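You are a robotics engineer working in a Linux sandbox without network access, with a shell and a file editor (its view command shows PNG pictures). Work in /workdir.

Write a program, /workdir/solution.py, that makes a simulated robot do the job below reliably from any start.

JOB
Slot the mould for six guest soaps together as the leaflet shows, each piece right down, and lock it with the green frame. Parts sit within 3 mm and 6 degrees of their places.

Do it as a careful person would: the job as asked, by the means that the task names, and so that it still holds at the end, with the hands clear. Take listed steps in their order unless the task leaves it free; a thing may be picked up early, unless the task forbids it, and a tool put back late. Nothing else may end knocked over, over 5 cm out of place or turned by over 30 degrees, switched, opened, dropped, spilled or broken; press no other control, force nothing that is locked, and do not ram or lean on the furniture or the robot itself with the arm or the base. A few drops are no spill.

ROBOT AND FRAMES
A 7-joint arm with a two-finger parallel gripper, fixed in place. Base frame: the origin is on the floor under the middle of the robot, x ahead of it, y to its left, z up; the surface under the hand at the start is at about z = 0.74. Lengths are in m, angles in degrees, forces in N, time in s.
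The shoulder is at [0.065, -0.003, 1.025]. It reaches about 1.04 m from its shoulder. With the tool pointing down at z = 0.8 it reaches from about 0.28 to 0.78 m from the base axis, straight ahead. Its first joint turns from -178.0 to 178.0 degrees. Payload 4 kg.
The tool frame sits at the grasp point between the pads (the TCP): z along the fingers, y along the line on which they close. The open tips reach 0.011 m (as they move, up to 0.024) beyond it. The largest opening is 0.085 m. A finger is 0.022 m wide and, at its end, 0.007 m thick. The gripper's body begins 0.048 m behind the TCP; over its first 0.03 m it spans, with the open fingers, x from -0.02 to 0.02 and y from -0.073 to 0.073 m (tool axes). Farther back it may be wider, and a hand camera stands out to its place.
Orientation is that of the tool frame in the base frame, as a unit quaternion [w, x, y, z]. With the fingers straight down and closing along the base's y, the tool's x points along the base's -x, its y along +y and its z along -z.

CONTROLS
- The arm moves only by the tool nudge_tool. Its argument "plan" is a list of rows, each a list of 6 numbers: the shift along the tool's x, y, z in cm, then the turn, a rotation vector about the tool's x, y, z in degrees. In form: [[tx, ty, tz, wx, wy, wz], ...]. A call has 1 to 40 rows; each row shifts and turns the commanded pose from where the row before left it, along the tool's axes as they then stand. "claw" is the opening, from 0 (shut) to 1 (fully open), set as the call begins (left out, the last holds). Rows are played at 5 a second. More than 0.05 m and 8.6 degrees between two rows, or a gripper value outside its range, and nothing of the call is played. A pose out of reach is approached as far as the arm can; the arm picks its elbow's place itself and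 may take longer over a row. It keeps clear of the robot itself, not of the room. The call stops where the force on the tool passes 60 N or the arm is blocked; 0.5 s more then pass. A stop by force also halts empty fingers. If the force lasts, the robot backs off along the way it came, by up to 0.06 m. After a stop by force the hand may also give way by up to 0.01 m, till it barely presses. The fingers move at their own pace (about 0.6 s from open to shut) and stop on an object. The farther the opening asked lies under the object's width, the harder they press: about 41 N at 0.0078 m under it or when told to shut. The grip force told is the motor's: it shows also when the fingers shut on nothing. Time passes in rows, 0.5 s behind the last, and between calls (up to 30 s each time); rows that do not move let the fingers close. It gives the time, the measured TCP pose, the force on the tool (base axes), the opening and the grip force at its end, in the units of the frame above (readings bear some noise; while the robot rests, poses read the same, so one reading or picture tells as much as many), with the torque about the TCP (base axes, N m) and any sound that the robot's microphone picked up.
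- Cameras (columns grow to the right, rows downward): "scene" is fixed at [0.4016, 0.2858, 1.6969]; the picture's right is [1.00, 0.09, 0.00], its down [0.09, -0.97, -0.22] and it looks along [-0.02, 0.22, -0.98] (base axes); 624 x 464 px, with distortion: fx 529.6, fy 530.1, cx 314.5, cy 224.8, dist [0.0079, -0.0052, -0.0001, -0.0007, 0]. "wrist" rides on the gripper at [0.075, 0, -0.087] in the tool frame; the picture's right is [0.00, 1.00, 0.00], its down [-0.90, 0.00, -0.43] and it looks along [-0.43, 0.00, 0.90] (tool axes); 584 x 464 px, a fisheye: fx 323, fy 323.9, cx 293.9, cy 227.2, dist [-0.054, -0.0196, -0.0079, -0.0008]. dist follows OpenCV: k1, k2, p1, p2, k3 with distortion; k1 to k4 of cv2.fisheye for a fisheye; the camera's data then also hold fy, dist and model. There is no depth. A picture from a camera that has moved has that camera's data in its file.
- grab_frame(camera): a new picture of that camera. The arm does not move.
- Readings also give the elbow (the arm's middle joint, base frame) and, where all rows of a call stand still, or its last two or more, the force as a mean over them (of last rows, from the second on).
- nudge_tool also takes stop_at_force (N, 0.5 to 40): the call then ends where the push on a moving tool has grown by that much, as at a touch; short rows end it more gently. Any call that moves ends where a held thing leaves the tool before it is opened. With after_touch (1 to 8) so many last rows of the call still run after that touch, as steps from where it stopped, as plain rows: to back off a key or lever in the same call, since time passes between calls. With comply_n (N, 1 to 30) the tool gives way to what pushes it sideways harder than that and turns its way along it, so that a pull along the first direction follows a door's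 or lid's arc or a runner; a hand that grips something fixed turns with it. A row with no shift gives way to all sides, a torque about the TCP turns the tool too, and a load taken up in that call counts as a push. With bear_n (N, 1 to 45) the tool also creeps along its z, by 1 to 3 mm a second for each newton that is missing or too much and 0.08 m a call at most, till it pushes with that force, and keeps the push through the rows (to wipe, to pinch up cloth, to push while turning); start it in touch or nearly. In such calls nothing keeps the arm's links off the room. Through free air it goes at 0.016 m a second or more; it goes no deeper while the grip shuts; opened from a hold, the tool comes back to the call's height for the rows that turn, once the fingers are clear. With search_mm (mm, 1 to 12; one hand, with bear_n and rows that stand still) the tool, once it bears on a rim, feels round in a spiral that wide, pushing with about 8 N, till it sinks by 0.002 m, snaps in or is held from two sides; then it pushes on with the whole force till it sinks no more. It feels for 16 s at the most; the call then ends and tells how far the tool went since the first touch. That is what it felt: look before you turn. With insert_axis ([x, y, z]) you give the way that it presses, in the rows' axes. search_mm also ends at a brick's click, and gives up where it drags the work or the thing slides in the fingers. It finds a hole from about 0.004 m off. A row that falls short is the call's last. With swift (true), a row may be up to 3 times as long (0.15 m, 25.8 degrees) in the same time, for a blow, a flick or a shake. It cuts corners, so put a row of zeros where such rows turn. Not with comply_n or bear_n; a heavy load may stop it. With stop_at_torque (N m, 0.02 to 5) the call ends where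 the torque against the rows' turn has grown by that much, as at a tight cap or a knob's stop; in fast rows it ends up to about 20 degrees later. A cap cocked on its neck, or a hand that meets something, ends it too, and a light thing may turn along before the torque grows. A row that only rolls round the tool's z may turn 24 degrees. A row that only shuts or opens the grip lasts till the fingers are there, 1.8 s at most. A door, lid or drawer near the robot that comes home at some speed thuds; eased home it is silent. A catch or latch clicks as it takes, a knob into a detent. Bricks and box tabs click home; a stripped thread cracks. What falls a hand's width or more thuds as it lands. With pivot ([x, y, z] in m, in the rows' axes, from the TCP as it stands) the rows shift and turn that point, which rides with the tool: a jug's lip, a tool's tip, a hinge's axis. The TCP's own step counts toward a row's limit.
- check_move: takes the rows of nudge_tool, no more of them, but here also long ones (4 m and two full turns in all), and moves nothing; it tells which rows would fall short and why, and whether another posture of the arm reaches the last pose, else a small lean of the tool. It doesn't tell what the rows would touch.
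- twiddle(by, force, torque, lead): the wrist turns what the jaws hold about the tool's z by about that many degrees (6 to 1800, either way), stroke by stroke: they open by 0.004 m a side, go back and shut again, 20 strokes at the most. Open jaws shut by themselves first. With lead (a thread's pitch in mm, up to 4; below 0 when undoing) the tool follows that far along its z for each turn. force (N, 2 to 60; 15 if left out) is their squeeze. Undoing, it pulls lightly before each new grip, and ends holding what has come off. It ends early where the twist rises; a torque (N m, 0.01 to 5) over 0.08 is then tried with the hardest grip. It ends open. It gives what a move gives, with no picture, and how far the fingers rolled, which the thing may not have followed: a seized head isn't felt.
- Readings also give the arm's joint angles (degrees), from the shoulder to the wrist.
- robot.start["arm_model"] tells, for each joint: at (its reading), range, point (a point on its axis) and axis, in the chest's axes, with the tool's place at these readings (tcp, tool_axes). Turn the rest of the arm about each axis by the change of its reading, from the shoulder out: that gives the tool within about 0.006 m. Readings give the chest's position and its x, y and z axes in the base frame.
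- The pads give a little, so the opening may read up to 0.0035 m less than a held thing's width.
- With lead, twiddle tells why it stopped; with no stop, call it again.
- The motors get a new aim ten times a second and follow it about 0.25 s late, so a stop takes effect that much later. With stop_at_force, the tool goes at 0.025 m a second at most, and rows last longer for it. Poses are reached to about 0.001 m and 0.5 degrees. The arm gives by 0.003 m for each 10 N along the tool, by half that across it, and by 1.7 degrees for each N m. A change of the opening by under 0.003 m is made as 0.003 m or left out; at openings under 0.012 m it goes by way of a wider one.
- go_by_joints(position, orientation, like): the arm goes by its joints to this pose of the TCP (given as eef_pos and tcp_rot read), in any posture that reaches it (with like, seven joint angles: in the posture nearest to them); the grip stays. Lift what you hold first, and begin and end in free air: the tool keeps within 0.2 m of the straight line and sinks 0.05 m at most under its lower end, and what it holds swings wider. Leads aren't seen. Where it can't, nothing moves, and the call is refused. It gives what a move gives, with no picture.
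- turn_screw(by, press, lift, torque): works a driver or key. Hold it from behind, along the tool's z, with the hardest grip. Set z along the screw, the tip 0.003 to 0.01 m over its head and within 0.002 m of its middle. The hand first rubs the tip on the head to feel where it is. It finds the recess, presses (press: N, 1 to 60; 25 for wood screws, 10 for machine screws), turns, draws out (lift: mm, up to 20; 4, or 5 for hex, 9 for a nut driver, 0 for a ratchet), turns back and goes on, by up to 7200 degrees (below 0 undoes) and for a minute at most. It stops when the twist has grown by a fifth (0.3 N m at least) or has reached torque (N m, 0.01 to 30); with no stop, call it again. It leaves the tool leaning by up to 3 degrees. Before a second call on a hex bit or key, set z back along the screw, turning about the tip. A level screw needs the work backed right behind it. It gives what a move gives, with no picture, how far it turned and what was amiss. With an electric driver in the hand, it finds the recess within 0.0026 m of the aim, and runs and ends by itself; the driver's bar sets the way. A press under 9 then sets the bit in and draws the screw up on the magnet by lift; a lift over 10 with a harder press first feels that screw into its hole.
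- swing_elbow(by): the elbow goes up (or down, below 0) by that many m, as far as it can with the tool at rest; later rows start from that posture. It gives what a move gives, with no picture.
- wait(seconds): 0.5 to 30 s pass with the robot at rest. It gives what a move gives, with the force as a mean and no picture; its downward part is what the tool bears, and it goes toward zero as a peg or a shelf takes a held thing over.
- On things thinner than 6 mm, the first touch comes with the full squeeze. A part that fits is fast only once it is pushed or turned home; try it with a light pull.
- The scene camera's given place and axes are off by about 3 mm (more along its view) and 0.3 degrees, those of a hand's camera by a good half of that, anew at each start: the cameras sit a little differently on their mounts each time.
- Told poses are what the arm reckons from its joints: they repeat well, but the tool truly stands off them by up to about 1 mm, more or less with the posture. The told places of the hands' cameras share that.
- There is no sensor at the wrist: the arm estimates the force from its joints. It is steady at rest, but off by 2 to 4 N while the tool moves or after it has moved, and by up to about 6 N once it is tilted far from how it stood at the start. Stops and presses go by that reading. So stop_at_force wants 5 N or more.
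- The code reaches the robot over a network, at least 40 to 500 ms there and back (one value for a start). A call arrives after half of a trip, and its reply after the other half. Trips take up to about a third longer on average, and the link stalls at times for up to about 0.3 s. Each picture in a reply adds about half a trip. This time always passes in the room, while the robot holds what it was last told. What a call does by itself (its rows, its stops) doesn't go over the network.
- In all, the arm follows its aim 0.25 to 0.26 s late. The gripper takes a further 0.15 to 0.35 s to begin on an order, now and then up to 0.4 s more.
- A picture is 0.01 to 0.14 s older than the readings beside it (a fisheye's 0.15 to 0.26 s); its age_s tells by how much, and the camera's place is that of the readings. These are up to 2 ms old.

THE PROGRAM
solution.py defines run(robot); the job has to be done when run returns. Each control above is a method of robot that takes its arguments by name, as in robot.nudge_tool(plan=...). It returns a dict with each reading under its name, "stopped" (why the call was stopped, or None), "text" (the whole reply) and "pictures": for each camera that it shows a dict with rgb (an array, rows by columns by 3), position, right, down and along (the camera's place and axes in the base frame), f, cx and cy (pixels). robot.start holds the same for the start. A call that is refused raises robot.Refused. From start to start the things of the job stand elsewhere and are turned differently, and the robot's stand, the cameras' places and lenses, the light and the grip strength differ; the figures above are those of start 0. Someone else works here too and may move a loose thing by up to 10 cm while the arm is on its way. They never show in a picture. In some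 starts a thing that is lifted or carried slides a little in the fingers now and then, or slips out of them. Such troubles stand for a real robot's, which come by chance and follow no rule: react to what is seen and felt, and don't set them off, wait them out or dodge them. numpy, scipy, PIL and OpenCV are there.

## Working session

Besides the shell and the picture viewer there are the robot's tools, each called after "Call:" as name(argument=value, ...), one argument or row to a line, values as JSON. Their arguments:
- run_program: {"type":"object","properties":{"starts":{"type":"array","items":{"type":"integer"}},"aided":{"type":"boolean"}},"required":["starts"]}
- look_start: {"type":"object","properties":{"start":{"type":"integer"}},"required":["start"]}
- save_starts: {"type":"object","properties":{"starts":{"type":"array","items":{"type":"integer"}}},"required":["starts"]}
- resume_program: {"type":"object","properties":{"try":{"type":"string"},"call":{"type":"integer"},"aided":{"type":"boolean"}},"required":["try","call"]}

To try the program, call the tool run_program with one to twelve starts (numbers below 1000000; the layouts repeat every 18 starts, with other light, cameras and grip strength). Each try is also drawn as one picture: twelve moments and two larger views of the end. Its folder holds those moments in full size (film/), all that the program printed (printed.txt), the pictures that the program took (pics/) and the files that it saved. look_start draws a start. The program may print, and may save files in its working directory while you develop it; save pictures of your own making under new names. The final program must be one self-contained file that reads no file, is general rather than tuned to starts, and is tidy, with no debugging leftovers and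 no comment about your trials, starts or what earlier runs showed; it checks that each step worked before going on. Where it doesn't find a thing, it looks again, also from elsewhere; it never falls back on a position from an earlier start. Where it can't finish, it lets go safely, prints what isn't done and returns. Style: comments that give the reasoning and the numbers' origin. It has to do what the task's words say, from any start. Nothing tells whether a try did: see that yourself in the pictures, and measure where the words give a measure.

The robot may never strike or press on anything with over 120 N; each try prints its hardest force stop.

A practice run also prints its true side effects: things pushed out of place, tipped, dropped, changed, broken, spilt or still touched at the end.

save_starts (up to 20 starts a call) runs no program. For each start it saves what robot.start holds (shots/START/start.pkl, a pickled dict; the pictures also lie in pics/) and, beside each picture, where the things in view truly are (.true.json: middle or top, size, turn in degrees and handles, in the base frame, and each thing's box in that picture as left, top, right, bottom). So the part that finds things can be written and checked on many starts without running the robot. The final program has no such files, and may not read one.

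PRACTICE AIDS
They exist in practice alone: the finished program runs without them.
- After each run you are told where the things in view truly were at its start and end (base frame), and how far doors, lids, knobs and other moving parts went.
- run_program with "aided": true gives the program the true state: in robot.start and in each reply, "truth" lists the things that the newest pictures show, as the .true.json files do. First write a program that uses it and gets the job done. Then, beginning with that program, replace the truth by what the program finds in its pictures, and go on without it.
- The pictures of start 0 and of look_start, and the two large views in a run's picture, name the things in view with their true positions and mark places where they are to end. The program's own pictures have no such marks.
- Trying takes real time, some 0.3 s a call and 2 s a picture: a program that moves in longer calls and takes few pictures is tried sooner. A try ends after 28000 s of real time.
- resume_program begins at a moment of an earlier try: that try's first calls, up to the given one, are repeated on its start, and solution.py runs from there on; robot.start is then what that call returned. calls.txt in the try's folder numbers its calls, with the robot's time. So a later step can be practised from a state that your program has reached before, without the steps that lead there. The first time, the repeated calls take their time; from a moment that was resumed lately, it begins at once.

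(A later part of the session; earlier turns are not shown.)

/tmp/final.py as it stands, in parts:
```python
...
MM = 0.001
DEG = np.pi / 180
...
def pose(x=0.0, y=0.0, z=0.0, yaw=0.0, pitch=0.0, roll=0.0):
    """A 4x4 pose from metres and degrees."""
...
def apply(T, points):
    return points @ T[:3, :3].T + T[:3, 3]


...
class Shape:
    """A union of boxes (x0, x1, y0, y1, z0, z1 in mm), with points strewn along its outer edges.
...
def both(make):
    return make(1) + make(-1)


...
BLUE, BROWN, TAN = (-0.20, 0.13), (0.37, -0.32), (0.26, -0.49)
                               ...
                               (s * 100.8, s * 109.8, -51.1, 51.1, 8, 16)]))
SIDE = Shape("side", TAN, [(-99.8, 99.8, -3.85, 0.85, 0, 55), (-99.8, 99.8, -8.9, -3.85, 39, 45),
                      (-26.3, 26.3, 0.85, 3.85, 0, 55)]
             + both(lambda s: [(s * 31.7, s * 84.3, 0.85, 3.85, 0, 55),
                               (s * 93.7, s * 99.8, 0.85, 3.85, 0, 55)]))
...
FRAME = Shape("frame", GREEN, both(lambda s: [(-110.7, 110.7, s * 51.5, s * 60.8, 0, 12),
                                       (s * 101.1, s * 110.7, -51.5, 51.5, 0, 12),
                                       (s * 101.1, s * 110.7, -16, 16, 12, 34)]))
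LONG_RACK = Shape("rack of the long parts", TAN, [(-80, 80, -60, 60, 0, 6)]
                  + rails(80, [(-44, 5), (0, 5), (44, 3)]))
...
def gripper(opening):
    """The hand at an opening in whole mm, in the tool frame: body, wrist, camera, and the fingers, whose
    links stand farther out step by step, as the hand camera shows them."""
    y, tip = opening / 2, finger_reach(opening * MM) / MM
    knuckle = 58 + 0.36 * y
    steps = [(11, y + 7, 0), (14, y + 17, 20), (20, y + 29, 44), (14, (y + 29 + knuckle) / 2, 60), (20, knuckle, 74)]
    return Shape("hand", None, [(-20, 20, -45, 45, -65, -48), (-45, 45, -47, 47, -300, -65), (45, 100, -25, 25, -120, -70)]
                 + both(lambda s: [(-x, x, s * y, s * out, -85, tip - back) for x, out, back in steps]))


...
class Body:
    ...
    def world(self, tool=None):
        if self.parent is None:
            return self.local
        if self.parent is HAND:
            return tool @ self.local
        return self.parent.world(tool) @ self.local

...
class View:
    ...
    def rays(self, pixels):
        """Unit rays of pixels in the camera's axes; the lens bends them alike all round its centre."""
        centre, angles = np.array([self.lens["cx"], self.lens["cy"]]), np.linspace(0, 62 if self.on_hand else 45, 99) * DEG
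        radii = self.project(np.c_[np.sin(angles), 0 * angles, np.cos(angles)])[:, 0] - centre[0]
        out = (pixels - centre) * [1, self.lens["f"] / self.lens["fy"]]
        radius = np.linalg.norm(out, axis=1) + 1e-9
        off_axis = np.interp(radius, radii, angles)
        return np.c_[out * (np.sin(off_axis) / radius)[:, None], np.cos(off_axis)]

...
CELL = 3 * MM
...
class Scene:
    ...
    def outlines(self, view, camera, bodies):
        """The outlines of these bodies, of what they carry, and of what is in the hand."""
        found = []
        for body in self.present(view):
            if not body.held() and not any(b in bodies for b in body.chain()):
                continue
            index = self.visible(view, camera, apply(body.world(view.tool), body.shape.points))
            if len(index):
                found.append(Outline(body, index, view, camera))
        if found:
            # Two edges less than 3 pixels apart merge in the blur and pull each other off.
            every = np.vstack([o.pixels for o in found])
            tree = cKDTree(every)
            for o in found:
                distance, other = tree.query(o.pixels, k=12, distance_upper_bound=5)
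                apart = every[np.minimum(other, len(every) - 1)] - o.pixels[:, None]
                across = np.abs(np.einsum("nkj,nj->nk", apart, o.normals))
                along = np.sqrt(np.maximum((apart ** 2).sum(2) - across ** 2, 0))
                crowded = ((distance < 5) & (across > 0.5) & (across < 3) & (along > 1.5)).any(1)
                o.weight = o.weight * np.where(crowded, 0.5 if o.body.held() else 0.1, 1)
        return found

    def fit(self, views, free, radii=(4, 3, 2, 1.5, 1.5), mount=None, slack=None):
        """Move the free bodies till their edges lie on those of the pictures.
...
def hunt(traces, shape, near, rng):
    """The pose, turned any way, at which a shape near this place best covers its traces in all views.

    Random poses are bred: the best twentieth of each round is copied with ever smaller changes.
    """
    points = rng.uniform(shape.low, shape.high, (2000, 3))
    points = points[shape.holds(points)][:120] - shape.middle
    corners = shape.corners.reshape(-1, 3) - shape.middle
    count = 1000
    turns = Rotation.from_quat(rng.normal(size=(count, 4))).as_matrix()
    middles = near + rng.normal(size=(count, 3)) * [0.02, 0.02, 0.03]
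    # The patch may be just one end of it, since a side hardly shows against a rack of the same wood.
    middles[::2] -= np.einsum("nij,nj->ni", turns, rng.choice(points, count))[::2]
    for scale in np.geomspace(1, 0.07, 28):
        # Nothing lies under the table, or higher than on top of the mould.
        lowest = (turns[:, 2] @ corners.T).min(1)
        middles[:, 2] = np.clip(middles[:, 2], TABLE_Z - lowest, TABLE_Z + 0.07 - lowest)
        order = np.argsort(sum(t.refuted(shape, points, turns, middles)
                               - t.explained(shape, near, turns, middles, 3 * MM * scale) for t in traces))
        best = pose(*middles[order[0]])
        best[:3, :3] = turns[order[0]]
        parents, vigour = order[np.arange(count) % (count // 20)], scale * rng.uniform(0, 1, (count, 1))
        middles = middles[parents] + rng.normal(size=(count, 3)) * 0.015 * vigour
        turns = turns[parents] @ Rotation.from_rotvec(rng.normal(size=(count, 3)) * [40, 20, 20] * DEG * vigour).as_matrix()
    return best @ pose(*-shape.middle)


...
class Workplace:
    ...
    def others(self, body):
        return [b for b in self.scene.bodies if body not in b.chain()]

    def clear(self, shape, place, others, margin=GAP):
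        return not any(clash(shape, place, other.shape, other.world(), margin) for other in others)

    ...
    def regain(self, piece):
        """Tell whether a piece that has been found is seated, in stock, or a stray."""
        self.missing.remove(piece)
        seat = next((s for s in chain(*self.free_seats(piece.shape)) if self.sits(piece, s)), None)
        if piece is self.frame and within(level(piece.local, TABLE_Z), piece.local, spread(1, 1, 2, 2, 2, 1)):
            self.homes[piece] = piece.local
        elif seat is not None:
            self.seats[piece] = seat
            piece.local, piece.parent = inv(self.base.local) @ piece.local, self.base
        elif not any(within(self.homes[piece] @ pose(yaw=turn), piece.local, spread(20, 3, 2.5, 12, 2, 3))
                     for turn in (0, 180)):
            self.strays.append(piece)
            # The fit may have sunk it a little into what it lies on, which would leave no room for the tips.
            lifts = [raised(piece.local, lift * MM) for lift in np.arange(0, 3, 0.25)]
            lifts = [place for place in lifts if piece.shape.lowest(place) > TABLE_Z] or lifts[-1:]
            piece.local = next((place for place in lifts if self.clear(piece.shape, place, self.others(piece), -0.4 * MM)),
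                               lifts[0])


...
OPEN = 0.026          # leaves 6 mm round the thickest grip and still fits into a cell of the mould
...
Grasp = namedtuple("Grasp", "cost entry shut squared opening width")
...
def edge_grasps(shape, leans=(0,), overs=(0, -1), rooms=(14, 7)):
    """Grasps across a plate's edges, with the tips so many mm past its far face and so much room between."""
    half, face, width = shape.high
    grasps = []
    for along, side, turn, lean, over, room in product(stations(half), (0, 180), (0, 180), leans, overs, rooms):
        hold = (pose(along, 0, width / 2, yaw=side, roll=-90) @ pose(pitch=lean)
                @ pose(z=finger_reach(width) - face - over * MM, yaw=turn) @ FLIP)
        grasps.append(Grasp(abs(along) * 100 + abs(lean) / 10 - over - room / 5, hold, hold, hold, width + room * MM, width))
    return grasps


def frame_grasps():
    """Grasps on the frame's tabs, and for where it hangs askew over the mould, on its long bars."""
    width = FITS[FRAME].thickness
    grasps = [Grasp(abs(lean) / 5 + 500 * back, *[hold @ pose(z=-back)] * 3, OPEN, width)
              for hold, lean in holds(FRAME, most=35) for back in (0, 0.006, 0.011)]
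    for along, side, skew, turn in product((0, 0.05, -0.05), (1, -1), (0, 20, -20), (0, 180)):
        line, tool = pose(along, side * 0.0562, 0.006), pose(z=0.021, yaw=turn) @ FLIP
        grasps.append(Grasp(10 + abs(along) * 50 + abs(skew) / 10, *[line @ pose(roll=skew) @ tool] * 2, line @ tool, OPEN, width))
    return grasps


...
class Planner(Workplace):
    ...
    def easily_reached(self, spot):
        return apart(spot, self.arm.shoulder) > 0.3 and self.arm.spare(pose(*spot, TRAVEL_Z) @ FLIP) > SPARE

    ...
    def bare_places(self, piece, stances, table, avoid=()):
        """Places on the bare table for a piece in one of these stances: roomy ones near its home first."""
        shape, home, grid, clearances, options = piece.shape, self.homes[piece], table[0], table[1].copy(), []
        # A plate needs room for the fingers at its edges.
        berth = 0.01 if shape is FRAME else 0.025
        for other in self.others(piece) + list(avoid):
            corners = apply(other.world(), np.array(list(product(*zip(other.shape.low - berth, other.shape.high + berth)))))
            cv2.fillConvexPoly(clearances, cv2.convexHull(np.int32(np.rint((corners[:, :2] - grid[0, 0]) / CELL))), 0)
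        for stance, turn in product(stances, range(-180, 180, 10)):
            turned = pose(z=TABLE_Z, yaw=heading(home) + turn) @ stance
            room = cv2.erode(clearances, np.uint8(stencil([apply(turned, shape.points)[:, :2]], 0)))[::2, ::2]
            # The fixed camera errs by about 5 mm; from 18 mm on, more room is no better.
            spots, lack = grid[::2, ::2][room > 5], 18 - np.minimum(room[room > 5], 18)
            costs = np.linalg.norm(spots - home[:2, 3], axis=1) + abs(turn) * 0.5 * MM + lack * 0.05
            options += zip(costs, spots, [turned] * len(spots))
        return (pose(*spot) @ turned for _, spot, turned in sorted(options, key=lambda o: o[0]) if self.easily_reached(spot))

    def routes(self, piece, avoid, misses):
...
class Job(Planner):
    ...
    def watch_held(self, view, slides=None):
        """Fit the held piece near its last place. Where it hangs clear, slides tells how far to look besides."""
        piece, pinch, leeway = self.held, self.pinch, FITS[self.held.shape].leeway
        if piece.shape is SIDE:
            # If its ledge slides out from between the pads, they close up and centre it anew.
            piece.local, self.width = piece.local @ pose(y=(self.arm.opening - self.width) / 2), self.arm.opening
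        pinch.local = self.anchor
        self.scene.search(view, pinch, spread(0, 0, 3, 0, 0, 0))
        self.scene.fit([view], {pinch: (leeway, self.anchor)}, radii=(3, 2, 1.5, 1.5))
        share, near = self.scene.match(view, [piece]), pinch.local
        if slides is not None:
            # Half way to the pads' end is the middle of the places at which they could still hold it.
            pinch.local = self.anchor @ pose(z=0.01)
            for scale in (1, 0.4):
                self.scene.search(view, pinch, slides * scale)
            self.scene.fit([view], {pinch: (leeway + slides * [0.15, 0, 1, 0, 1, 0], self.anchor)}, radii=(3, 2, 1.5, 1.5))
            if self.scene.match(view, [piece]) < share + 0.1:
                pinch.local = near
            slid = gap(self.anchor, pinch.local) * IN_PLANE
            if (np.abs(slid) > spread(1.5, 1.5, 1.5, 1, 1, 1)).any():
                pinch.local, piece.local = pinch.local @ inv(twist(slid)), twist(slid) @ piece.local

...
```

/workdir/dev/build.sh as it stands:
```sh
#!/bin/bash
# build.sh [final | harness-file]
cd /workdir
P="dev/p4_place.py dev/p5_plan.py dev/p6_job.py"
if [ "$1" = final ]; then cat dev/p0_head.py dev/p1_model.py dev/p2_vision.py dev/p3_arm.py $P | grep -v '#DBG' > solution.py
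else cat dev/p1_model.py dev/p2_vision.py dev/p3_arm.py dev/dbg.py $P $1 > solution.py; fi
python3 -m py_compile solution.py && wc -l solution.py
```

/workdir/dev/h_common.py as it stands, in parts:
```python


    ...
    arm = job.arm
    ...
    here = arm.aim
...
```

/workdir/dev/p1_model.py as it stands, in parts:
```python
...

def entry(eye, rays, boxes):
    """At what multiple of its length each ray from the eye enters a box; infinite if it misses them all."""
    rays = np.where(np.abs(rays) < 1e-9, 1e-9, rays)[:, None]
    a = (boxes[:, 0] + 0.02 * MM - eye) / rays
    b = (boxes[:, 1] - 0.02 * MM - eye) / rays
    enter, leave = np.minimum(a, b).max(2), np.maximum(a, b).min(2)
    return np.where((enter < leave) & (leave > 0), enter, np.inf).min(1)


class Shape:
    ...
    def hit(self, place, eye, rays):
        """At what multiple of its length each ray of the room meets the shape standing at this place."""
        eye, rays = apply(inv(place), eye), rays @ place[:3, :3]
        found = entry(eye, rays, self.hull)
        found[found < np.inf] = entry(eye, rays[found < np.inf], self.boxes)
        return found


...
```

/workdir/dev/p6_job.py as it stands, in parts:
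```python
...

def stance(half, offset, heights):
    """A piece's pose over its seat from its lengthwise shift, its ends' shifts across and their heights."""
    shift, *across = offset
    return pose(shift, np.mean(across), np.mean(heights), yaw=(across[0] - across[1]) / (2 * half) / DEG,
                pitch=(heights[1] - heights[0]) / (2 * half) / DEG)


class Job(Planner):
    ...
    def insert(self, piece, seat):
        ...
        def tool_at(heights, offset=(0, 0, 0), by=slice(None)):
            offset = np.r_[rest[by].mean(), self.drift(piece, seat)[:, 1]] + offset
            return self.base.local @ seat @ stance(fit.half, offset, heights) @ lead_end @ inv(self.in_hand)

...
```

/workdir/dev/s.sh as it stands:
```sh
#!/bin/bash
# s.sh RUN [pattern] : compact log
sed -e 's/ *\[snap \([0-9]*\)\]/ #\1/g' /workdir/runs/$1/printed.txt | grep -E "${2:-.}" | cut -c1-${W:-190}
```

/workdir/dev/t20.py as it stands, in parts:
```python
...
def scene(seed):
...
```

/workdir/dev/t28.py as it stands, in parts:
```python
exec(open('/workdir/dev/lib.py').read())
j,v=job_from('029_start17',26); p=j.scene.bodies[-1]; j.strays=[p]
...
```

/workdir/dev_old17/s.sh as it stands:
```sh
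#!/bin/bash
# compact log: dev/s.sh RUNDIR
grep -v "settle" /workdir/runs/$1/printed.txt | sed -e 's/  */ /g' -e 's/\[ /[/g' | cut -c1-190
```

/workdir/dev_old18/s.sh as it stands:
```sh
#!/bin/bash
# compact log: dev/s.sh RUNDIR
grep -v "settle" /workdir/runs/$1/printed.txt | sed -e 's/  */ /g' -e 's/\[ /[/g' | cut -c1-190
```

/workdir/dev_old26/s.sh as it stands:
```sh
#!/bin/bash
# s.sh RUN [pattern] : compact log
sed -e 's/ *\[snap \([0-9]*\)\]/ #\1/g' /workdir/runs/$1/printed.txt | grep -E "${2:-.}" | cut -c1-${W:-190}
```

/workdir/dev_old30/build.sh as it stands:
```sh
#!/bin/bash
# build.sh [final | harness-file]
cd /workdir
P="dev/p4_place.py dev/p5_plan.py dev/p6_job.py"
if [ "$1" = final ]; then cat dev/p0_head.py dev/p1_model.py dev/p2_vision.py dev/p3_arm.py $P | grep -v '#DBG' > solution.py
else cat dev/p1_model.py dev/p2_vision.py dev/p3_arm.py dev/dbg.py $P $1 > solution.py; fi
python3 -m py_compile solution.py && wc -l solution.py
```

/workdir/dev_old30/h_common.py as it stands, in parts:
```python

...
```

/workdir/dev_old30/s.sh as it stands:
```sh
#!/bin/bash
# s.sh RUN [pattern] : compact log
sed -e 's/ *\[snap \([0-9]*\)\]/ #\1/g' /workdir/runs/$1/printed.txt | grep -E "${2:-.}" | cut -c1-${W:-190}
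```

```bash
cd /workdir; python3 - <<'E'
def rep(f,old,new):
    p='/workdir/dev/'+f; s=open(p).read(); assert s.count(old)==1,(f,old); open(p,'w').write(s.replace(old,new))
rep('p1_model.py','''    return Shape("hand", None, [(-20, 20, -45, 45, -65, -48), (-45, 45, -47, 47, -300, -65), (45, 100, -25, 25, -120, -70)]
                 + both(lambda s: [(-x, x, s * y, s * out, -85, tip - back) for x, out, back in steps]))
''','''    fingers = both(lambda s: [(-x, x, s * y, s * out, -85, tip - back) for x, out, back in steps])
    return Shape("hand", None, [(-20, 20, -45, 45, -65, -48), (-45, 45, -47, 47, -300, -65),
                                (45, 100, -25, 25, -120, -70)] + fingers)
''')
rep('p1_model.py','''SIDE = Shape("side", TAN, [(-99.8, 99.8, -3.85, 0.85, 0, 55), (-99.8, 99.8, -8.9, -3.85, 39, 45),
                      (-26.3, 26.3, 0.85, 3.85, 0, 55)]
''','''SIDE = Shape("side", TAN, [(-99.8, 99.8, -3.85, 0.85, 0, 55), (-99.8, 99.8, -8.9, -3.85, 39, 45),
                           (-26.3, 26.3, 0.85, 3.85, 0, 55)]
''')
rep('p1_model.py','''                                       (s * 101.1, s * 110.7, -51.5, 51.5, 0, 12),
                                       (s * 101.1, s * 110.7, -16, 16, 12, 34)]))
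''','''                                              (s * 101.1, s * 110.7, -51.5, 51.5, 0, 12),
                                              (s * 101.1, s * 110.7, -16, 16, 12, 34)]))
''')
rep('p2_vision.py','''        centre, angles = np.array([self.lens["cx"], self.lens["cy"]]), np.linspace(0, 62 if self.on_hand else 45, 99) * DEG
''','''        centre = np.array([self.lens["cx"], self.lens["cy"]])
        angles = np.linspace(0, 62 if self.on_hand else 45, 99) * DEG
''')
rep('p2_vision.py','''        turns = turns[parents] @ Rotation.from_rotvec(rng.normal(size=(count, 3)) * [40, 20, 20] * DEG * vigour).as_matrix()
''','''        changes = Rotation.from_rotvec(rng.normal(size=(count, 3)) * [40, 20, 20] * DEG * vigour)
        turns = turns[parents] @ changes.as_matrix()
''')
rep('p2_vision.py','''                apart = every[np.minimum(other, len(every) - 1)] - o.pixels[:, None]
                across = np.abs(np.einsum("nkj,nj->nk", apart, o.normals))
                along = np.sqrt(np.maximum((apart ** 2).sum(2) - across ** 2, 0))
''','''                steps = every[np.minimum(other, len(every) - 1)] - o.pixels[:, None]
                across = np.abs(np.einsum("nkj,nj->nk", steps, o.normals))
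                along = np.sqrt(np.maximum((steps ** 2).sum(2) - across ** 2, 0))
''')
rep('p4_place.py','''            piece.local = next((place for place in lifts if self.clear(piece.shape, place, self.others(piece), -0.4 * MM)),
                               lifts[0])
''','''            free = (place for place in lifts if self.clear(piece.shape, place, self.others(piece), -0.4 * MM))
            piece.local = next(free, lifts[0])
''')
rep('p5_plan.py','''        grasps.append(Grasp(abs(along) * 100 + abs(lean) / 10 - over - room / 5, hold, hold, hold, width + room * MM, width))
''','''        cost = abs(along) * 100 + abs(lean) / 10 - over - room / 5
        grasps.append(Grasp(cost, hold, hold, hold, width + room * MM, width))
''')
rep('p5_plan.py','''        grasps.append(Grasp(10 + abs(along) * 50 + abs(skew) / 10, *[line @ pose(roll=skew) @ tool] * 2, line @ tool, OPEN, width))
''','''        entry = line @ pose(roll=skew) @ tool
        grasps.append(Grasp(10 + abs(along) * 50 + abs(skew) / 10, entry, entry, line @ tool, OPEN, width))
''')
rep('p5_plan.py','''            corners = apply(other.world(), np.array(list(product(*zip(other.shape.low - berth, other.shape.high + berth)))))
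            cv2.fillConvexPoly(clearances, cv2.convexHull(np.int32(np.rint((corners[:, :2] - grid[0, 0]) / CELL))), 0)
''','''            box = np.array(list(product(*zip(other.shape.low - berth, other.shape.high + berth))))
            nodes = np.rint((apply(other.world(), box)[:, :2] - grid[0, 0]) / CELL)
            cv2.fillConvexPoly(clearances, cv2.convexHull(np.int32(nodes)), 0)
''')
rep('p5_plan.py','''        return (pose(*spot) @ turned for _, spot, turned in sorted(options, key=lambda o: o[0]) if self.easily_reached(spot))
''','''        options.sort(key=lambda o: o[0])
        return (pose(*spot) @ turned for _, spot, turned in options if self.easily_reached(spot))
''')
rep('p6_job.py','''            self.scene.fit([view], {pinch: (leeway + slides * [0.15, 0, 1, 0, 1, 0], self.anchor)}, radii=(3, 2, 1.5, 1.5))
''','''            wide = leeway + slides * [0.15, 0, 1, 0, 1, 0]
            self.scene.fit([view], {pinch: (wide, self.anchor)}, radii=(3, 2, 1.5, 1.5))
''')
E
cat dev/p0_head.py dev/p1_model.py dev/p2_vision.py dev/p3_arm.py dev/p4_place.py dev/p5_plan.py dev/p6_job.py | grep -v '#DBG' > /tmp/final.py; awk 'length>120 {print FILENAME": "FNR": "$0}' /tmp/final.py
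cat > dev/lint.py <<'E'
import ast,sys,builtins,symtable
src=open(sys.argv[1]).read(); tree=ast.parse(src)
top=symtable.symtable(src,'f','exec'); glob={s.get_name() for s in top.get_symbols() if s.is_assigned() or s.is_imported() or s.is_namespace()}
used=set()
def walk(t):
    for s in t.get_symbols():
        if s.is_referenced() and (s.is_global() or t is top):
            used.add(s.get_name())
            if s.get_name() not in glob and not hasattr(builtins,s.get_name()) and s.is_global(): print('undefined',s.get_name(),'in',t.get_name())
    for c in t.get_children(): walk(c)
walk(top)
print('unused globals',glob-used)
attrs={n.attr for n in ast.walk(tree) if isinstance(n,ast.Attribute) and isinstance(n.ctx,ast.Load)}
for c in [n for n in tree.body if isinstance(n,ast.ClassDef)]:
    for f in c.body:
        if isinstance(f,ast.FunctionDef) and f.name not in attrs and not f.name.startswith('__'): print('unused method',c.name,f.name)
print('unused attrs',{n.attr for n in ast.walk(tree) if isinstance(n,ast.Attribute) and isinstance(n.ctx,ast.Store)}-attrs)
for f in [n for n in ast.walk(tree) if isinstance(n,ast.FunctionDef)]:
    st={n.id for n in ast.walk(f) if isinstance(n,ast.Name) and isinstance(n.ctx,ast.Store)}|{a.arg for a in f.args.args}
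    ld={n.id for n in ast.walk(f) if isinstance(n,ast.Name) and isinstance(n.ctx,ast.Load)}
    if st-ld-{'_','self'}: print('unused local',f.name,st-ld-{'_','self'})
    sh=st&glob
    if sh: print('shadows',f.name,sh)
E
python3 dev/lint.py /tmp/final.py
```

```text
unused globals {'run', '_'}
unused attrs set()
shadows pose {'y', 'x'}
shadows apart {'a'}
shadows angle {'a'}
shadows spread {'y', 'x'}
shadows entry {'a'}
shadows clash {'a'}
shadows rails {'y', 's'}
shadows gripper {'y', 'x'}
shadows blinkers {'y'}
shadows hunt {'shape'}
shadows holds {'shape'}
shadows face_grasps {'shape', 'entry'}
shadows top_grasps {'shape'}
shadows edge_grasps {'shape'}
shadows frame_grasps {'entry'}
shadows lying {'shape'}
shadows laid {'y', 'shape', 'x'}
shadows __init__ {'shape'}
shadows project {'y', 'a', 'x'}
shadows nearest_edges {'a'}
shadows visible {'shape'}
shadows fit {'s'}
shadows search {'_'}
shadows sweep {'_'}
shadows __init__ {'shape'}
shadows patches {'shape'}
shadows explained {'shape'}
shadows refuted {'shape'}
shadows tool {'y', 'x'}
shadows swivel {'y', '_', 'x'}
shadows joints {'y', 'x'}
shadows __init__ {'y', 'shape', 'x'}
shadows clear {'shape'}
shadows free_seats {'shape'}
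shadows overhead {'y', 'x'}
shadows survey {'y', '_', 'x'}
shadows calibrate {'_'}
shadows make_out {'shape'}
shadows locate {'shape'}
shadows regain {'s'}
shadows seat_strain {'shape'}
shadows plan {'shape'}
shadows out_of_reach {'shape', '_'}
shadows room {'shape'}
shadows nearer_way {'y', 'x'}
shadows workable {'entry'}
shadows rests {'shape'}
shadows shelves {'y', 'shape', '_', 'x'}
shadows bare_places {'stance', 'shape', '_'}
shadows routes {'shape'}
shadows way_out {'shape'}
shadows place {'_'}
shadows fit_next {'shape'}
shadows step {'shape'}
shadows assemble {'_'}
```

```bash
cd /workdir; python3 - <<'E'
import re
p='/workdir/dev/p1_model.py'; s=open(p).read()
s=s.replace('def entry(eye, rays, boxes)','def first_hit(eye, rays, boxes)').replace('found = entry(eye','found = first_hit(eye').replace('] = entry(eye','] = first_hit(eye')
open(p,'w').write(s)
p='/workdir/dev/p6_job.py'; s=open(p).read()
s=s.replace('def stance(half','def hovering(half').replace('stance(fit.half','hovering(fit.half')
open(p,'w').write(s)
E
grep -n "entry(\|stance(" dev/p*.py; cat dev/h1.py; echo ----; cat dev/h2.py; ls runs; grep -h "F0" -r /tmp/h*.py | head
```

```text
dev/p1_model.py:238:        return [self] + (self.parent.chain() if isinstance(self.parent, Body) else [])
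dev/p2_vision.py:213:        sigma = [free[b][0] if isinstance(free[b], tuple) else free[b] for b in bodies]
dev/p2_vision.py:214:        expected = [free[b][1] if isinstance(free[b], tuple) else b.local for b in bodies]

def run(robot):
    job = Job(robot)
    rng = np.random.default_rng(int(abs(robot.start["eef_pos"][0] * 1e4 + robot.start["pictures"]["scene"]["f"] * 10)))
    job.prepare()
    kinds = [SIDE, END, SHORT, LONG]
    rng.shuffle(kinds)
    for shape in kinds:
        try:
            piece, hold, seat = job.plan(shape)
            if job.pick(piece, hold):
                fling(job, piece, seat, rng.uniform(0.15, 0.8), rng)
                job.unhand()
            for _ in range(11):
                if not (job.missing or job.strays): break
                try: job.step()
                except Dropped:
                    say("DROPPED"); job.unhand()
            say("#### RESULT", shape.name, "ok" if not (job.missing or job.strays) else "NOT", job.arm.reading["clock"])
        except Unfinished as e:
            say("#### RESULT", shape.name, "unfinished", e)
        job.missing, job.strays = [], []
        if job.held is not None: job.withdraw(); job.held = None
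----

def run(robot):
    job = Job(robot)
    key = int(abs(robot.start["eef_pos"][0] * 1e4 + robot.start["pictures"]["scene"]["f"] * 10))
    rng = np.random.default_rng(key)
    todo = dict(PLANS[0 if abs(robot.start["pictures"]["scene"]["f"] - F0) < 0.01 else 1])
    place = job.place
    def flung(piece, seat):
        share = todo.pop(len(job.seats), None)
        if share is None:
            return place(piece, seat)
        fling(job, piece, seat, share, rng)
        raise Dropped
    job.place = flung
    try:
        job.prepare()
        job.assemble()
        say("#### DONE", job.arm.reading["clock"])
    except (Unfinished, robot.Refused) as reason:
        say("#### NOT DONE", reason)
    job.withdraw()
    import sys
    say(" " * 10)
002_start9
003_start9
004_start9
005_start9
006_start9
007_start9
008_start0
009_start13
010_start13
011_start13
012_start13
013_start13
014_start13
014_start4
015_start13
015_start4
016_start2
016_start4
016_start5
016_start6
017_start4
017_start5
018_start0
018_start1
018_start12
018_start8
019_start8
020_start2
020_start6
021_start26
021_start30
022_start2
022_start6
023_start6
024_start6
025_start6
026_start6
027_start44
027_start48
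028_start3
028_start7
029_start16
029_start17
F0 = 444.5
    first = abs(robot.start["pictures"]["scene"]["f"] - F0) < 0.01
```

```bash
cd /workdir; grep -H "DROPPED" runs/*/printed.txt | cut -c1-260; python3 - <<'E'
import pickle
for n in range(18):
    try:
        s=pickle.load(open(f'/workdir/shots/{n}/start.pkl','rb')); print(n,s['pictures']['scene']['f'],end=' | ')
    except Exception as e: print(n,'-',end=' | ')
E
cat /tmp/t21.log
```

```text
runs/018_start8/printed.txt:DROPPED clock: 438.6
runs/028_start3/printed.txt:DROPPED None [0.4832, 0.4503, 0.8845] 161.6
runs/028_start3/printed.txt:DROPPED None [0.4603, 0.4163, 0.8853] 583.4
runs/028_start7/printed.txt:DROPPED None [0.5651, 0.4281, 0.8774] 322.3
runs/028_start7/printed.txt:DROPPED None [0.5818, 0.4003, 0.8858] 578.1
runs/029_start16/printed.txt:DROPPED None [0.6412, 0.3038, 0.8849] 209.8
runs/029_start16/printed.txt:DROPPED stopped in row 6: the held thing left the tool; the commanded pose is now the measured one [0.5901, 0.2319, 0.8846] 1246.4
runs/029_start16/printed.txt:DROPPED stopped in row 6: the held thing left the tool; the commanded pose is now the measured one [0.5948, 0.1649, 1.0003] 1326.6
runs/029_start17/printed.txt:DROPPED None [0.4896, 0.4408, 0.8841] 93.9
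0 529.6 | 1 532.8 | 2 573.0 | 3 637.4 | 4 551.3 | 5 502.1 | 6 500.3 | 7 465.0 | 8 558.1 | 9 637.4 | 10 637.4 | 11 539.6 | 12 637.4 | 13 637.4 | 14 576.5 | 15 513.3 | 16 444.5 | 17 615.1 | 
```

```bash
cd /workdir; (cat dev/h_common.py; echo 'F0 = 615.1'; echo 'PLANS = [{0: 0.15, 4: 0.5}, {1: 0.45, 3: 0.3, 6: 0.7}]'; cat dev/h2.py) > /tmp/h.py; sed -i 's/ - F0) < 0.01/ - F0) < 0.06/' /tmp/h.py; dev/build.sh /tmp/h.py; sleep 560; cat /tmp/t21.log
```

```text
2083 solution.py
Counter({'rack': 235, 'shelf': 60, 'frame': 39, 'table': 39, 'slide': 21, 'stock': 20, 'out': 18, 'park': 13, 'seated': 9, 'none': 5}) max time 24.9
Counter({'ok': 277, 'out': 6, 'none': 5})
4 short divider k5 u0.61 n4 at [0.504, 0.322, 0.763] low 16.0 x^ 0.11 y^ 0.99 z^ 0.00 rack rack rack out shelf 11s
25 short divider k4 u0.00 n1 at [0.605, 0.152, 0.759] low 6.0 x^ -0.00 y^ 0.89 z^ 0.46 || short divider at [0.605, 0.152, 0.759] low 6.0 x^ -0.00 y^ 0.89 z^ 0.46 park none 6s
30 side k0 u0.51 n2 at [0.485, 0.52, 0.761] low -0.0 x^ -0.00 y^ 0.70 z^ 0.72 || side at [0.485, 0.52, 0.761] low -0.0 x^ -0.00 y^ 0.70 z^ 0.72 stock park none 12s
41 short divider k5 u0.92 n3 at [0.486, 0.439, 0.763] low 16.0 x^ -0.12 y^ 0.99 z^ 0.00 rack rack out shelf 14s
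65 side k1 u0.62 n1 at [0.562, 0.472, 0.78] low 2.8 x^ 0.23 y^ -0.92 z^ -0.32 || side at [0.562, 0.472, 0.78] low 2.8 x^ 0.23 y^ -0.92 z^ -0.32 park out none 13s
88 short divider k4 u0.84 n1 at [0.558, 0.36, 0.784] low 16.0 x^ 0.60 y^ 0.80 z^ 0.00 park out out out rack 22s
154 end k2 u0.79 n1 at [0.528, 0.491, 0.76] low 16.0 x^ 0.00 y^ 1.00 z^ 0.00 park out table 7s
177 short divider k5 u0.38 n1 at [0.659, 0.334, 0.763] low -0.0 x^ -0.00 y^ 0.37 z^ 0.93 park out out rack 8s
213 side k1 u0.85 n1 at [0.635, 0.463, 0.762] low -0.0 x^ 0.08 y^ -0.95 z^ -0.28 || side at [0.635, 0.463, 0.762] low -0.0 x^ 0.08 y^ -0.95 z^ -0.28 out none 7s
276 short divider k5 u0.07 n1 at [0.634, 0.226, 0.755] low -0.0 x^ 0.00 y^ 0.83 z^ -0.56 park out out slide 7s
282 long divider k6 u0.21 n1 at [0.457, 0.447, 0.756] low -0.0 x^ 0.00 y^ -0.82 z^ 0.58 || long divider at [0.457, 0.447, 0.756] low -0.0 x^ 0.00 y^ -0.82 z^ 0.58 out out out out out out none 25s
```

Call:
run_program(
  starts=[17,11],
  aided=true,
)

```text
start 17: the program ran to its end; ended at 1546 s after 861 calls; force stops 0; side effects: none; picture: runs/030_start17/film.png
truly, at the start (base frame, m): mould base middle [0.631, 0.41, 0.748], turned -49.0 degrees; mould side middle [0.395, 0.51, 0.773], turned -135.0 degrees; mould side middle [0.426, 0.479, 0.773], turned -135.0 degrees; mould end middle [0.662, 0.157, 0.769], turned -45.0 degrees; mould end middle [0.748, 0.243, 0.769], turned -45.0 degrees; short divider middle [0.694, 0.124, 0.769], turned -45.0 degrees; short divider middle [0.781, 0.211, 0.769], turned -45.0 degrees; long divider middle [0.459, 0.446, 0.77], turned 45.0 degrees; clamping frame middle [0.507, 0.258, 0.757], turned -53.0 degrees
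truly, at the end (base frame, m): mould base middle [0.6, 0.389, 0.748], turned -48.0 degrees; mould side middle [0.636, 0.422, 0.775], turned 132.0 degrees; mould side middle [0.563, 0.357, 0.776], turned -48.0 degrees; mould end middle [0.659, 0.323, 0.779], turned -48.0 degrees; mould end middle [0.541, 0.457, 0.779], turned -48.0 degrees; short divider middle [0.619, 0.368, 0.779], turned 132.0 degrees; short divider middle [0.58, 0.412, 0.779], turned -49.0 degrees; long divider middle [0.6, 0.39, 0.779], turned 132.0 degrees; clamping frame middle [0.599, 0.39, 0.81], turned 132.0 degrees; leaflet middle [0.815, 0.535, 0.873], turned -40.0 degrees
7  0.52 -0.02 -0.06]
   settle base match 0.88 moved [-0.05 -0.35 -0.24 -0.07  0.04  0.07]
      [snap 227]       seen x [0.19 0.61] y [-0.54  0.02] z [0.05 0.85] F [-0.7, -0.8, 3.5] drift [-0.11 -0.52  0.66  1.46]
   settle base match 0.91 moved [-0.11 -0.4  -0.01  0.07 -0.1   0.05]
      [snap 228] CHECK long divider [ 0.59 -1.34  0.21 -0.32  0.1  -0.03] T:[-0.4 -0.1 -0.6] tilt 0
AUDIT [0.94 0.92 0.91 0.95 0.99 0.92 1.  ] lean [0.2  0.07]
      [snap 229]       [snap 230] == frame cost 1.3 clock 1487.8
   settle frame match 0.87 moved [ 0.12  0.1  -0.3  -0.19 -0.03  0.06]
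      [snap 231]    width 0.0101 39.7 [-1.7, -0.1, 11.5]
   held 0.79 0.79 [-0.81  0.34 -0.49  0.64  0.74 -0.03] w 0.0097 T:[0.3 0.2 0.1] tilt 0 
   settle base match 0.84 moved [ 0.35  0.14  0.07  0.04 -0.07 -0.02]
      [snap 232]       seen x [-0.4  -0.39] y [-0.   -1.02] z [34.83 37.  ] F [-2.1, 0.8, 0.3] drift [-0.48 -0.48  0.41  0.14]
   held 0.59 [-0.76  0.13 -0.52  0.39  0.6  -0.05] T:[-0.5  0.2  0.3] tilt 2
   settle base match 0.81 moved [ 0.16 -0.01  0.16  0.01  0.01 -0.04]
      [snap 233]       seen x [0.34 0.47] y [ 0.39 -0.51] z [13.   20.09] F [-1.3, 1.2, -0.8] drift [-0.44 -0.44  0.61  0.07]
PECK frame 0 [0, 0] [1.2 0.  0. ]
   held 0.63 [-0.59  0.13 -0.8   0.2   0.47 -0.07] T:[-0.1  0.4 -0.5] tilt 2
   side refit 0.42 [ 0.57 -0.21 -0.05 -0.5  -0.03  0.  ]
   settle base match 0.80 moved [ 0.03 -0.06 -0.09 -0.05  0.    0.06]
      [snap 234]       seen x [1.47 1.63] y [0.98 1.55] z [ 5.5  13.47] F [-1.5, 1.1, 0.4] drift [-0.67 -0.67  0.41  0.2 ]
PECK frame 1 [0, 0] [-1.2  0.   0. ]
   held 0.58 [-0.53  0.17 -0.75 -0.04  0.19 -0.04] T:[ 0.1 -0.6 -0.1] tilt 1
   settle base match 0.82 moved [-0.14  0.24 -0.07  0.01  0.02  0.  ]
      [snap 235]       seen x [-0.69 -0.69] y [0.39 0.5 ] z [5.01 5.16] F [-0.7, 0.5, -1.1] drift [-0.68 -0.68  0.35  0.09]
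HOME frame
   held 0.72 [-0.61  0.27 -0.65 -0.1   0.3  -0.05] T:[-0.1  0.  -0.6] tilt 0
   side refit 0.41 [-0.77  0.19 -0.01  8.35  0.02 -0.02]
   settle base match 0.74 moved [ 0.13  0.1   0.34 -0.05  0.03  0.02]
      [snap 236]       seen x [-1.07 -1.07] y [-3.16 -3.11] z [-0.01  0.51] F [-0.9, 1.5, 2.2] drift [-0.36 -0.36  4.79  4.47]
   settle base match 0.89 moved [-0.23 -0.28 -0.47  0.07  0.   -0.08]
      [snap 237] CHECK frame [-1.11  0.98 -0.02  0.13  0.06 -0.  ] T:[-0.1 -0.6  0.2] tilt 0
AUDIT [0.89 0.41 0.89 0.85 0.96 0.99 1.   0.85] lean [-0.26  7.2 ]
      [snap 238]       [snap 239] #### DONE 1540.3

start 11: the program ran to its end; ended at 1070 s after 570 calls; force stops 0; side effects: none; picture: runs/030_start11/film.png
truly, at the start (base frame, m): mould base middle [0.586, 0.417, 0.748], turned -50.0 degrees; mould side middle [0.324, 0.51, 0.773], turned -135.0 degrees; mould side middle [0.355, 0.479, 0.773], turned -135.0 degrees; mould end middle [0.591, 0.157, 0.769], turned -45.0 degrees; mould end middle [0.677, 0.244, 0.769], turned -45.0 degrees; short divider middle [0.624, 0.125, 0.769], turned -45.0 degrees; short divider middle [0.71, 0.211, 0.769], turned -45.0 degrees; long divider middle [0.388, 0.446, 0.77], turned 45.0 degrees; clamping frame middle [0.476, 0.272, 0.757], turned 123.0 degrees
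truly, at the end (base frame, m): mould base middle [0.582, 0.413, 0.748], turned -51.0 degrees; mould side middle [0.62, 0.444, 0.775], turned 129.0 degrees; mould side middle [0.544, 0.382, 0.775], turned -51.0 degrees; mould end middle [0.526, 0.483, 0.779], turned 129.0 degrees; mould end middle [0.637, 0.344, 0.779], turned -51.0 degrees; short divider middle [0.564, 0.436, 0.779], turned -51.0 degrees; short divider middle [0.709, 0.213, 0.769], turned -45.0 degrees; clamping frame middle [0.475, 0.27, 0.757], turned 122.0 degrees; scrap tray middle [0.268, 0.665, 0.751], turned -45.0 degrees; new wick middle [0.12, 0.601, 0.756], turned -45.0 degrees
, 0.213, 0.769] low 5.6 x^ 0.00 y^ -0.12 z^ 0.99 T:[ 0.4 -0.3 -0.2] tilt 7
      [snap 138]       [snap 139]       [snap 140] RECOVERED short divider stock
   settle base match 0.84 moved [-0.95 -0.06 -0.07 -0.06  0.03  0.19]
      [snap 141] AUDIT [0.97 0.93 0.97 1.   0.99] lean [ 0.1  -0.75]
      [snap 142]       [snap 143]       [snap 144]    grasps []
   grasps []
   grasps [11.7 11.7 12.5 12.5 13.2 13.2 14.  14. ]
RESCUE long divider opening 30 cost 11.7 tilt 52 to [0.256, 0.362, 0.788] up -0.60 clock 1013.6
   swung [ 70.  20.   0. 118.  82.  41. 159.] [71.2, 19.6, 1.4, 117.5, 81.9, 40.3, 159.7] 1025.3 None
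   TOOLDIFF [ 0.18  0.52  0.2   0.03 -0.04  0.02]
   before grasp 0.65 [-0.18  0.35 -0.37 -0.05  0.23  0.19]
      [snap 145]    at grasp [ 0.42 -0.66 -0.12  0.07  0.03 -0.09] [0.3, 2.1, -0.3]
      [snap 146]    width 0.0044 [0.5, 2.1, 0.2]
   lifted True width 0.0039
      [snap 147]    swing refused [100.  12.   0. 127.  70.  52. 144.]
   swung [ 81.  10.   0. 122.  76.  44. 153.] [77.6, 10.2, -3.7, 121.8, 76.0, 44.8, 153.5] 1047.2 None
   swing refused [100.  12.   0. 127.  70.  52. 144.]
   swung [ 90.   5.   0. 125.  73.  48. 149.] [88.4, 5.0, -1.8, 124.5, 73.1, 48.5, 148.6] 1048.8 None
   swing refused [100.  12.   0. 127.  70.  52. 144.]
   swung [ 95.   2.   0. 126.  72.  50. 146.] [90.5, 2.7, -4.6, 125.2, 71.3, 50.7, 146.5] 1050.5 None
   swing refused [100.  12.   0. 127.  70.  52. 144.]
   swung [95. 19.  0. 79.  0. 82. 90.] [93.5, 19.0, -2.2, 79.0, 0.7, 81.9, 89.8] 1056.6 None
   swing refused [100.  12.   0. 127.  70.  52. 144.]
   swing refused [104.   8.   0. 102.  35.  67. 117.]
   swing refused [101.   8.   0.  88.  18.  74. 103.]
   swing refused [98.  9.  0. 82.  9. 78. 97.]
#### NOT DONE a long divider could not be carried back
   stopped:  [-0.6, -2.0, -0.3] ['out of reach, approached as far as the arm can: row 20 (row 20: joint 2, 7 at its end (1 is at the shoulder); short by 0.01 m and 5.0 degrees)'] [5.3, 126.1, -126.6, 91.4, 30.4, 56.5, 175.1]
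   stopped:  [0.1, -2.8, 0.5] ['out of reach, approached as far as the arm can: row 4 (row 4: joint 2, 7 at its end (1 is at the shoulder); short by 0.005 m and 1.0 degrees)'] [4.9, 126.0, -126.0, 91.2, 30.8, 56.8, 174.9]
   SOUND None ['heard: thud']
   stopped:  [-0.1, -2.1, 0.3] ['out of reach, approached as far as the arm can: row 3 (row 3: joint 2, 7 at its end (1 is at the shoulder); short by 0.016 m and 1.0 degrees)'] [2.3, 126.3, -126.2, 89.0, 29.8, 61.3, 175.1]
```

```bash
cd /workdir; W=220 dev/s.sh 030_start11 'FLUNG|DROPPED|RESCUE|RECOVERED|LOSE|make out|patches|recheck|SLIDE|grasps|shelves|==|BRING|TAKE|PUT|####|AUDIT'; tail -22 runs/030_start11/calls.txt | cut -c1-330
```

```text
 #7 == side cost 1.2 clock 76.8
AUDIT [0.98] lean [-0.07]
 #15 #16 == side cost 21.6 clock 122.5
#### FLUNG side share 0.45 142.3
DROPPED None [0.5006, 0.4725, 0.885] 142.3
LOSE side
   make out side [0.17 0.06 0.16 0.13] at [0.501, 0.473, 0.858] low 90.0 x^ 0.01 y^ 0.00 z^ 1.00 T:[ 31.7  -6.4 -93.6] tilt 40
 #18 #19 #20    patches side [0.5  0.47] [[0.496, 0.505]]
   make out side [0.17 0.06 0.16 0.13 0.28 0.88 0.66 0.33 0.28 0.88 0.66 0.33] at [0.468, 0.478, 0.765] low -0.6 x^ -0.00 y^ -0.63 z^ 0.77 T:[-0.2 -0.2  0.2] tilt 40
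 #21 #22 #23 RECOVERED side stray
 #24 AUDIT [0.26] lean [2.22]
 #25 #26 #27 LOSE side
   make out side [0.49 0.57 0.59 0.31] at [0.554, 0.392, 0.776] low 7.2 x^ 0.00 y^ -0.23 z^ 0.97 T:[-1.5  7.2  2. ] tilt 7
 #28 #29 #30    patches side [0.55 0.38] [[0.548, 0.377]]
   make out side [0.49 0.57 0.59 0.31 0.37 0.41 0.7  0.35 0.71 0.27 0.45 0.35] at [0.549, 0.386, 0.775] low 7.2 x^ -0.00 y^ -0.12 z^ 0.99 T:[ 0.4 -0.3  0.6] tilt 7
 #31 #32 #33 RECOVERED side seated
 #34 AUDIT [0.98] lean [-6.52]
 #35 #36 #37    grasps [4.3 4.8 5.6 5.6 5.7 5.7 5.8 6.2 6.3 5.6 5.7 6.2 6.8 6.8 6.2 6.8 6.3 7.  7.1 7.1]
RESCUE side opening 30 cost 4.3 tilt 24 to [0.325, 0.509, 0.746] up 1.00 clock 240.3
LOSE side
   recheck long divider [0.42 0.49 0.52]
   make out side [0.79 0.52 0.5  0.51] at [0.324, 0.511, 0.773] low 5.6 x^ -0.00 y^ 0.00 z^ 1.00 T:[-0.4  0.1 -0.1] tilt 0
 #42 #43 #44 RECOVERED side stock
 #45 AUDIT [1.] lean [-6.27]
 #46 #47 #48 BRING NEAR [-7.83 -6.22] room to frame 0.020
 #50 == side cost 0.9 clock 343.3
AUDIT [0.99 0.92] lean [-0.09 -0.53]
 #58 #59 == end cost 0.4 clock 390.4
AUDIT [0.99 0.88 0.97] lean [ 0.59 -0.74]
 #68 #69 == end cost 0.6 clock 440.3
#### FLUNG end share 0.30 458.7
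DROPPED None [0.5618, 0.2982, 0.8843] 458.7
LOSE end
   recheck frame [0.67 0.82 0.86]
   make out end [ 0.05 -0.01  0.05 -0.01] at [0.563, 0.298, 0.861] low 95.1 x^ 0.06 y^ 0.04 z^ 1.00 T:[-87.7  13.9 -78. ] tilt 0
 #71 #72 #73    patches end [0.56 0.3 ] [[0.588, 0.227]]
   make out end [ 0.05 -0.01  0.05 -0.01  0.96  0.96  0.96  0.96  0.96  0.96  0.96  0.96] at [0.586, 0.225, 0.754] low -0.3 x^ -0.21 y^ 0.98 z^ -0.02 T:[0.4 0.5 0.8] tilt 91
 #74 #75 #76 RECOVERED end stray
 #77 AUDIT [0.98 0.96 1.  ] lean [ 0.13 -0.61]
 #78 #79 #80    grasps [11.47 13.47 13.47 12.97 14.97 15.47 14.97 15.47 16.97 16.97]
RESCUE end opening 30 cost 11.5 tilt 59 to [0.591, 0.158, 0.746] up 1.00 clock 505.6
LOSE end
   recheck short divider [1. 1. 1.]
   make out end [0.77 0.7  0.77 0.7 ] at [0.591, 0.157, 0.77] low 6.0 x^ 0.00 y^ -0.01 z^ 1.00 T:[ 0.1 -0.7 -0.7] tilt 180
 #85 #86 #87 RECOVERED end stock
 #88 AUDIT [1.   0.97 0.99] lean [ 0.17 -0.79]
 #89 #90 #91 == end cost 0.6 clock 608.7
AUDIT [0.98 0.92 0.89 0.91] lean [ 0.14 -0.67]
 #100 #101 == short divider cost 0.5 clock 659.9
AUDIT [0.97 0.92 0.91 0.88 0.98] lean [ 0.32 -0.85]
 #110 #111 == short divider cost 0.7 clock 711.4
AUDIT [0.81 0.91 1.   0.87 0.99 1.  ] lean [ 0.27 -0.68]
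 #120 #121 == long divider cost 0.8 clock 763.5
#### FLUNG long divider share 0.70 784.2
DROPPED None [0.566, 0.4139, 0.8849] 784.2
LOSE long divider
   make out long divider [0.12 0.03 0.12 0.03] at [0.566, 0.416, 0.863] low 99.4 x^ -0.00 y^ -0.07 z^ 1.00 T:[  63.8   67.4 -106.7] tilt 115
 #123 #124 #125    patches long divider [0.57 0.42] [[0.613, 0.558], [0.45, 0.418], [0.269, 0.648], [0.535, 0.319], [0.142, 0.598], [0.315, 0.642]]
   make out long divider [0.12 0.03 0.12 0.03 0.97 0.81 0.97 0.81 0.59 0.48 0.59 0.48 0.81 0.97 0.81 0.97] at [0.485, 0.383, 0.752] low 0.3 x^ 0.00 y^ 0.92 z^ -0.40 T:[-0.3  0.3 -0.3] tilt 115
 #126 #127 #128 RECOVERED long divider stray
 #129 AUDIT [0.93 0.89 0.88 0.77 0.99 0.99] lean [-0.04 -0.33]
 #130 #131 #132    grasps []
   grasps []
   grasps [11.7 11.7 12.5 12.5 13.2 13.2 14.  14. ]
TAKE OUT short divider
PUT BACK
LOSE short divider
LOSE long divider
   make out long divider [0.93 0.71 0.93 0.71] at [0.485, 0.384, 0.752] low -0.1 x^ 0.00 y^ -0.91 z^ -0.42 T:[ 0.5 -0.1 -0.5] tilt 115
 #135 #136 #137 RECOVERED long divider stray
   make out short divider [0.97 0.83 0.97 0.83] at [0.709, 0.213, 0.769] low 5.6 x^ 0.00 y^ -0.12 z^ 0.99 T:[ 0.4 -0.3 -0.2] tilt 7
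 #138 #139 #140 RECOVERED short divider stock
 #141 AUDIT [0.97 0.93 0.97 1.   0.99] lean [ 0.1  -0.75]
 #142 #143 #144    grasps []
   grasps []
   grasps [11.7 11.7 12.5 12.5 13.2 13.2 14.  14. ]
RESCUE long divider opening 30 cost 11.7 tilt 52 to [0.256, 0.362, 0.788] up -0.60 clock 1013.6
#### NOT DONE a long divider could not be carried back
538 1028.5 s nudge_tool
539 1029.7 s wait
540 1029.9 s grab_frame
541 1031.5 s nudge_tool
542 1034.3 s nudge_tool
543 1035.5 s wait
544 1035.8 s grab_frame
545 1037.5 s nudge_tool
546 1039.0 s nudge_tool
547 1041.8 s nudge_tool
548 1043.0 s wait
549 1043.3 s grab_frame
550 1045.4 s nudge_tool
551 1047.2 s go_by_joints
552 1048.8 s go_by_joints
553 1050.5 s go_by_joints
554 1056.6 s go_by_joints
555 1064.6 s nudge_tool
556 1066.2 s nudge_tool
557 1067.6 s nudge_tool
558 1068.9 s nudge_tool
559 1070.1 s nudge_tool
```

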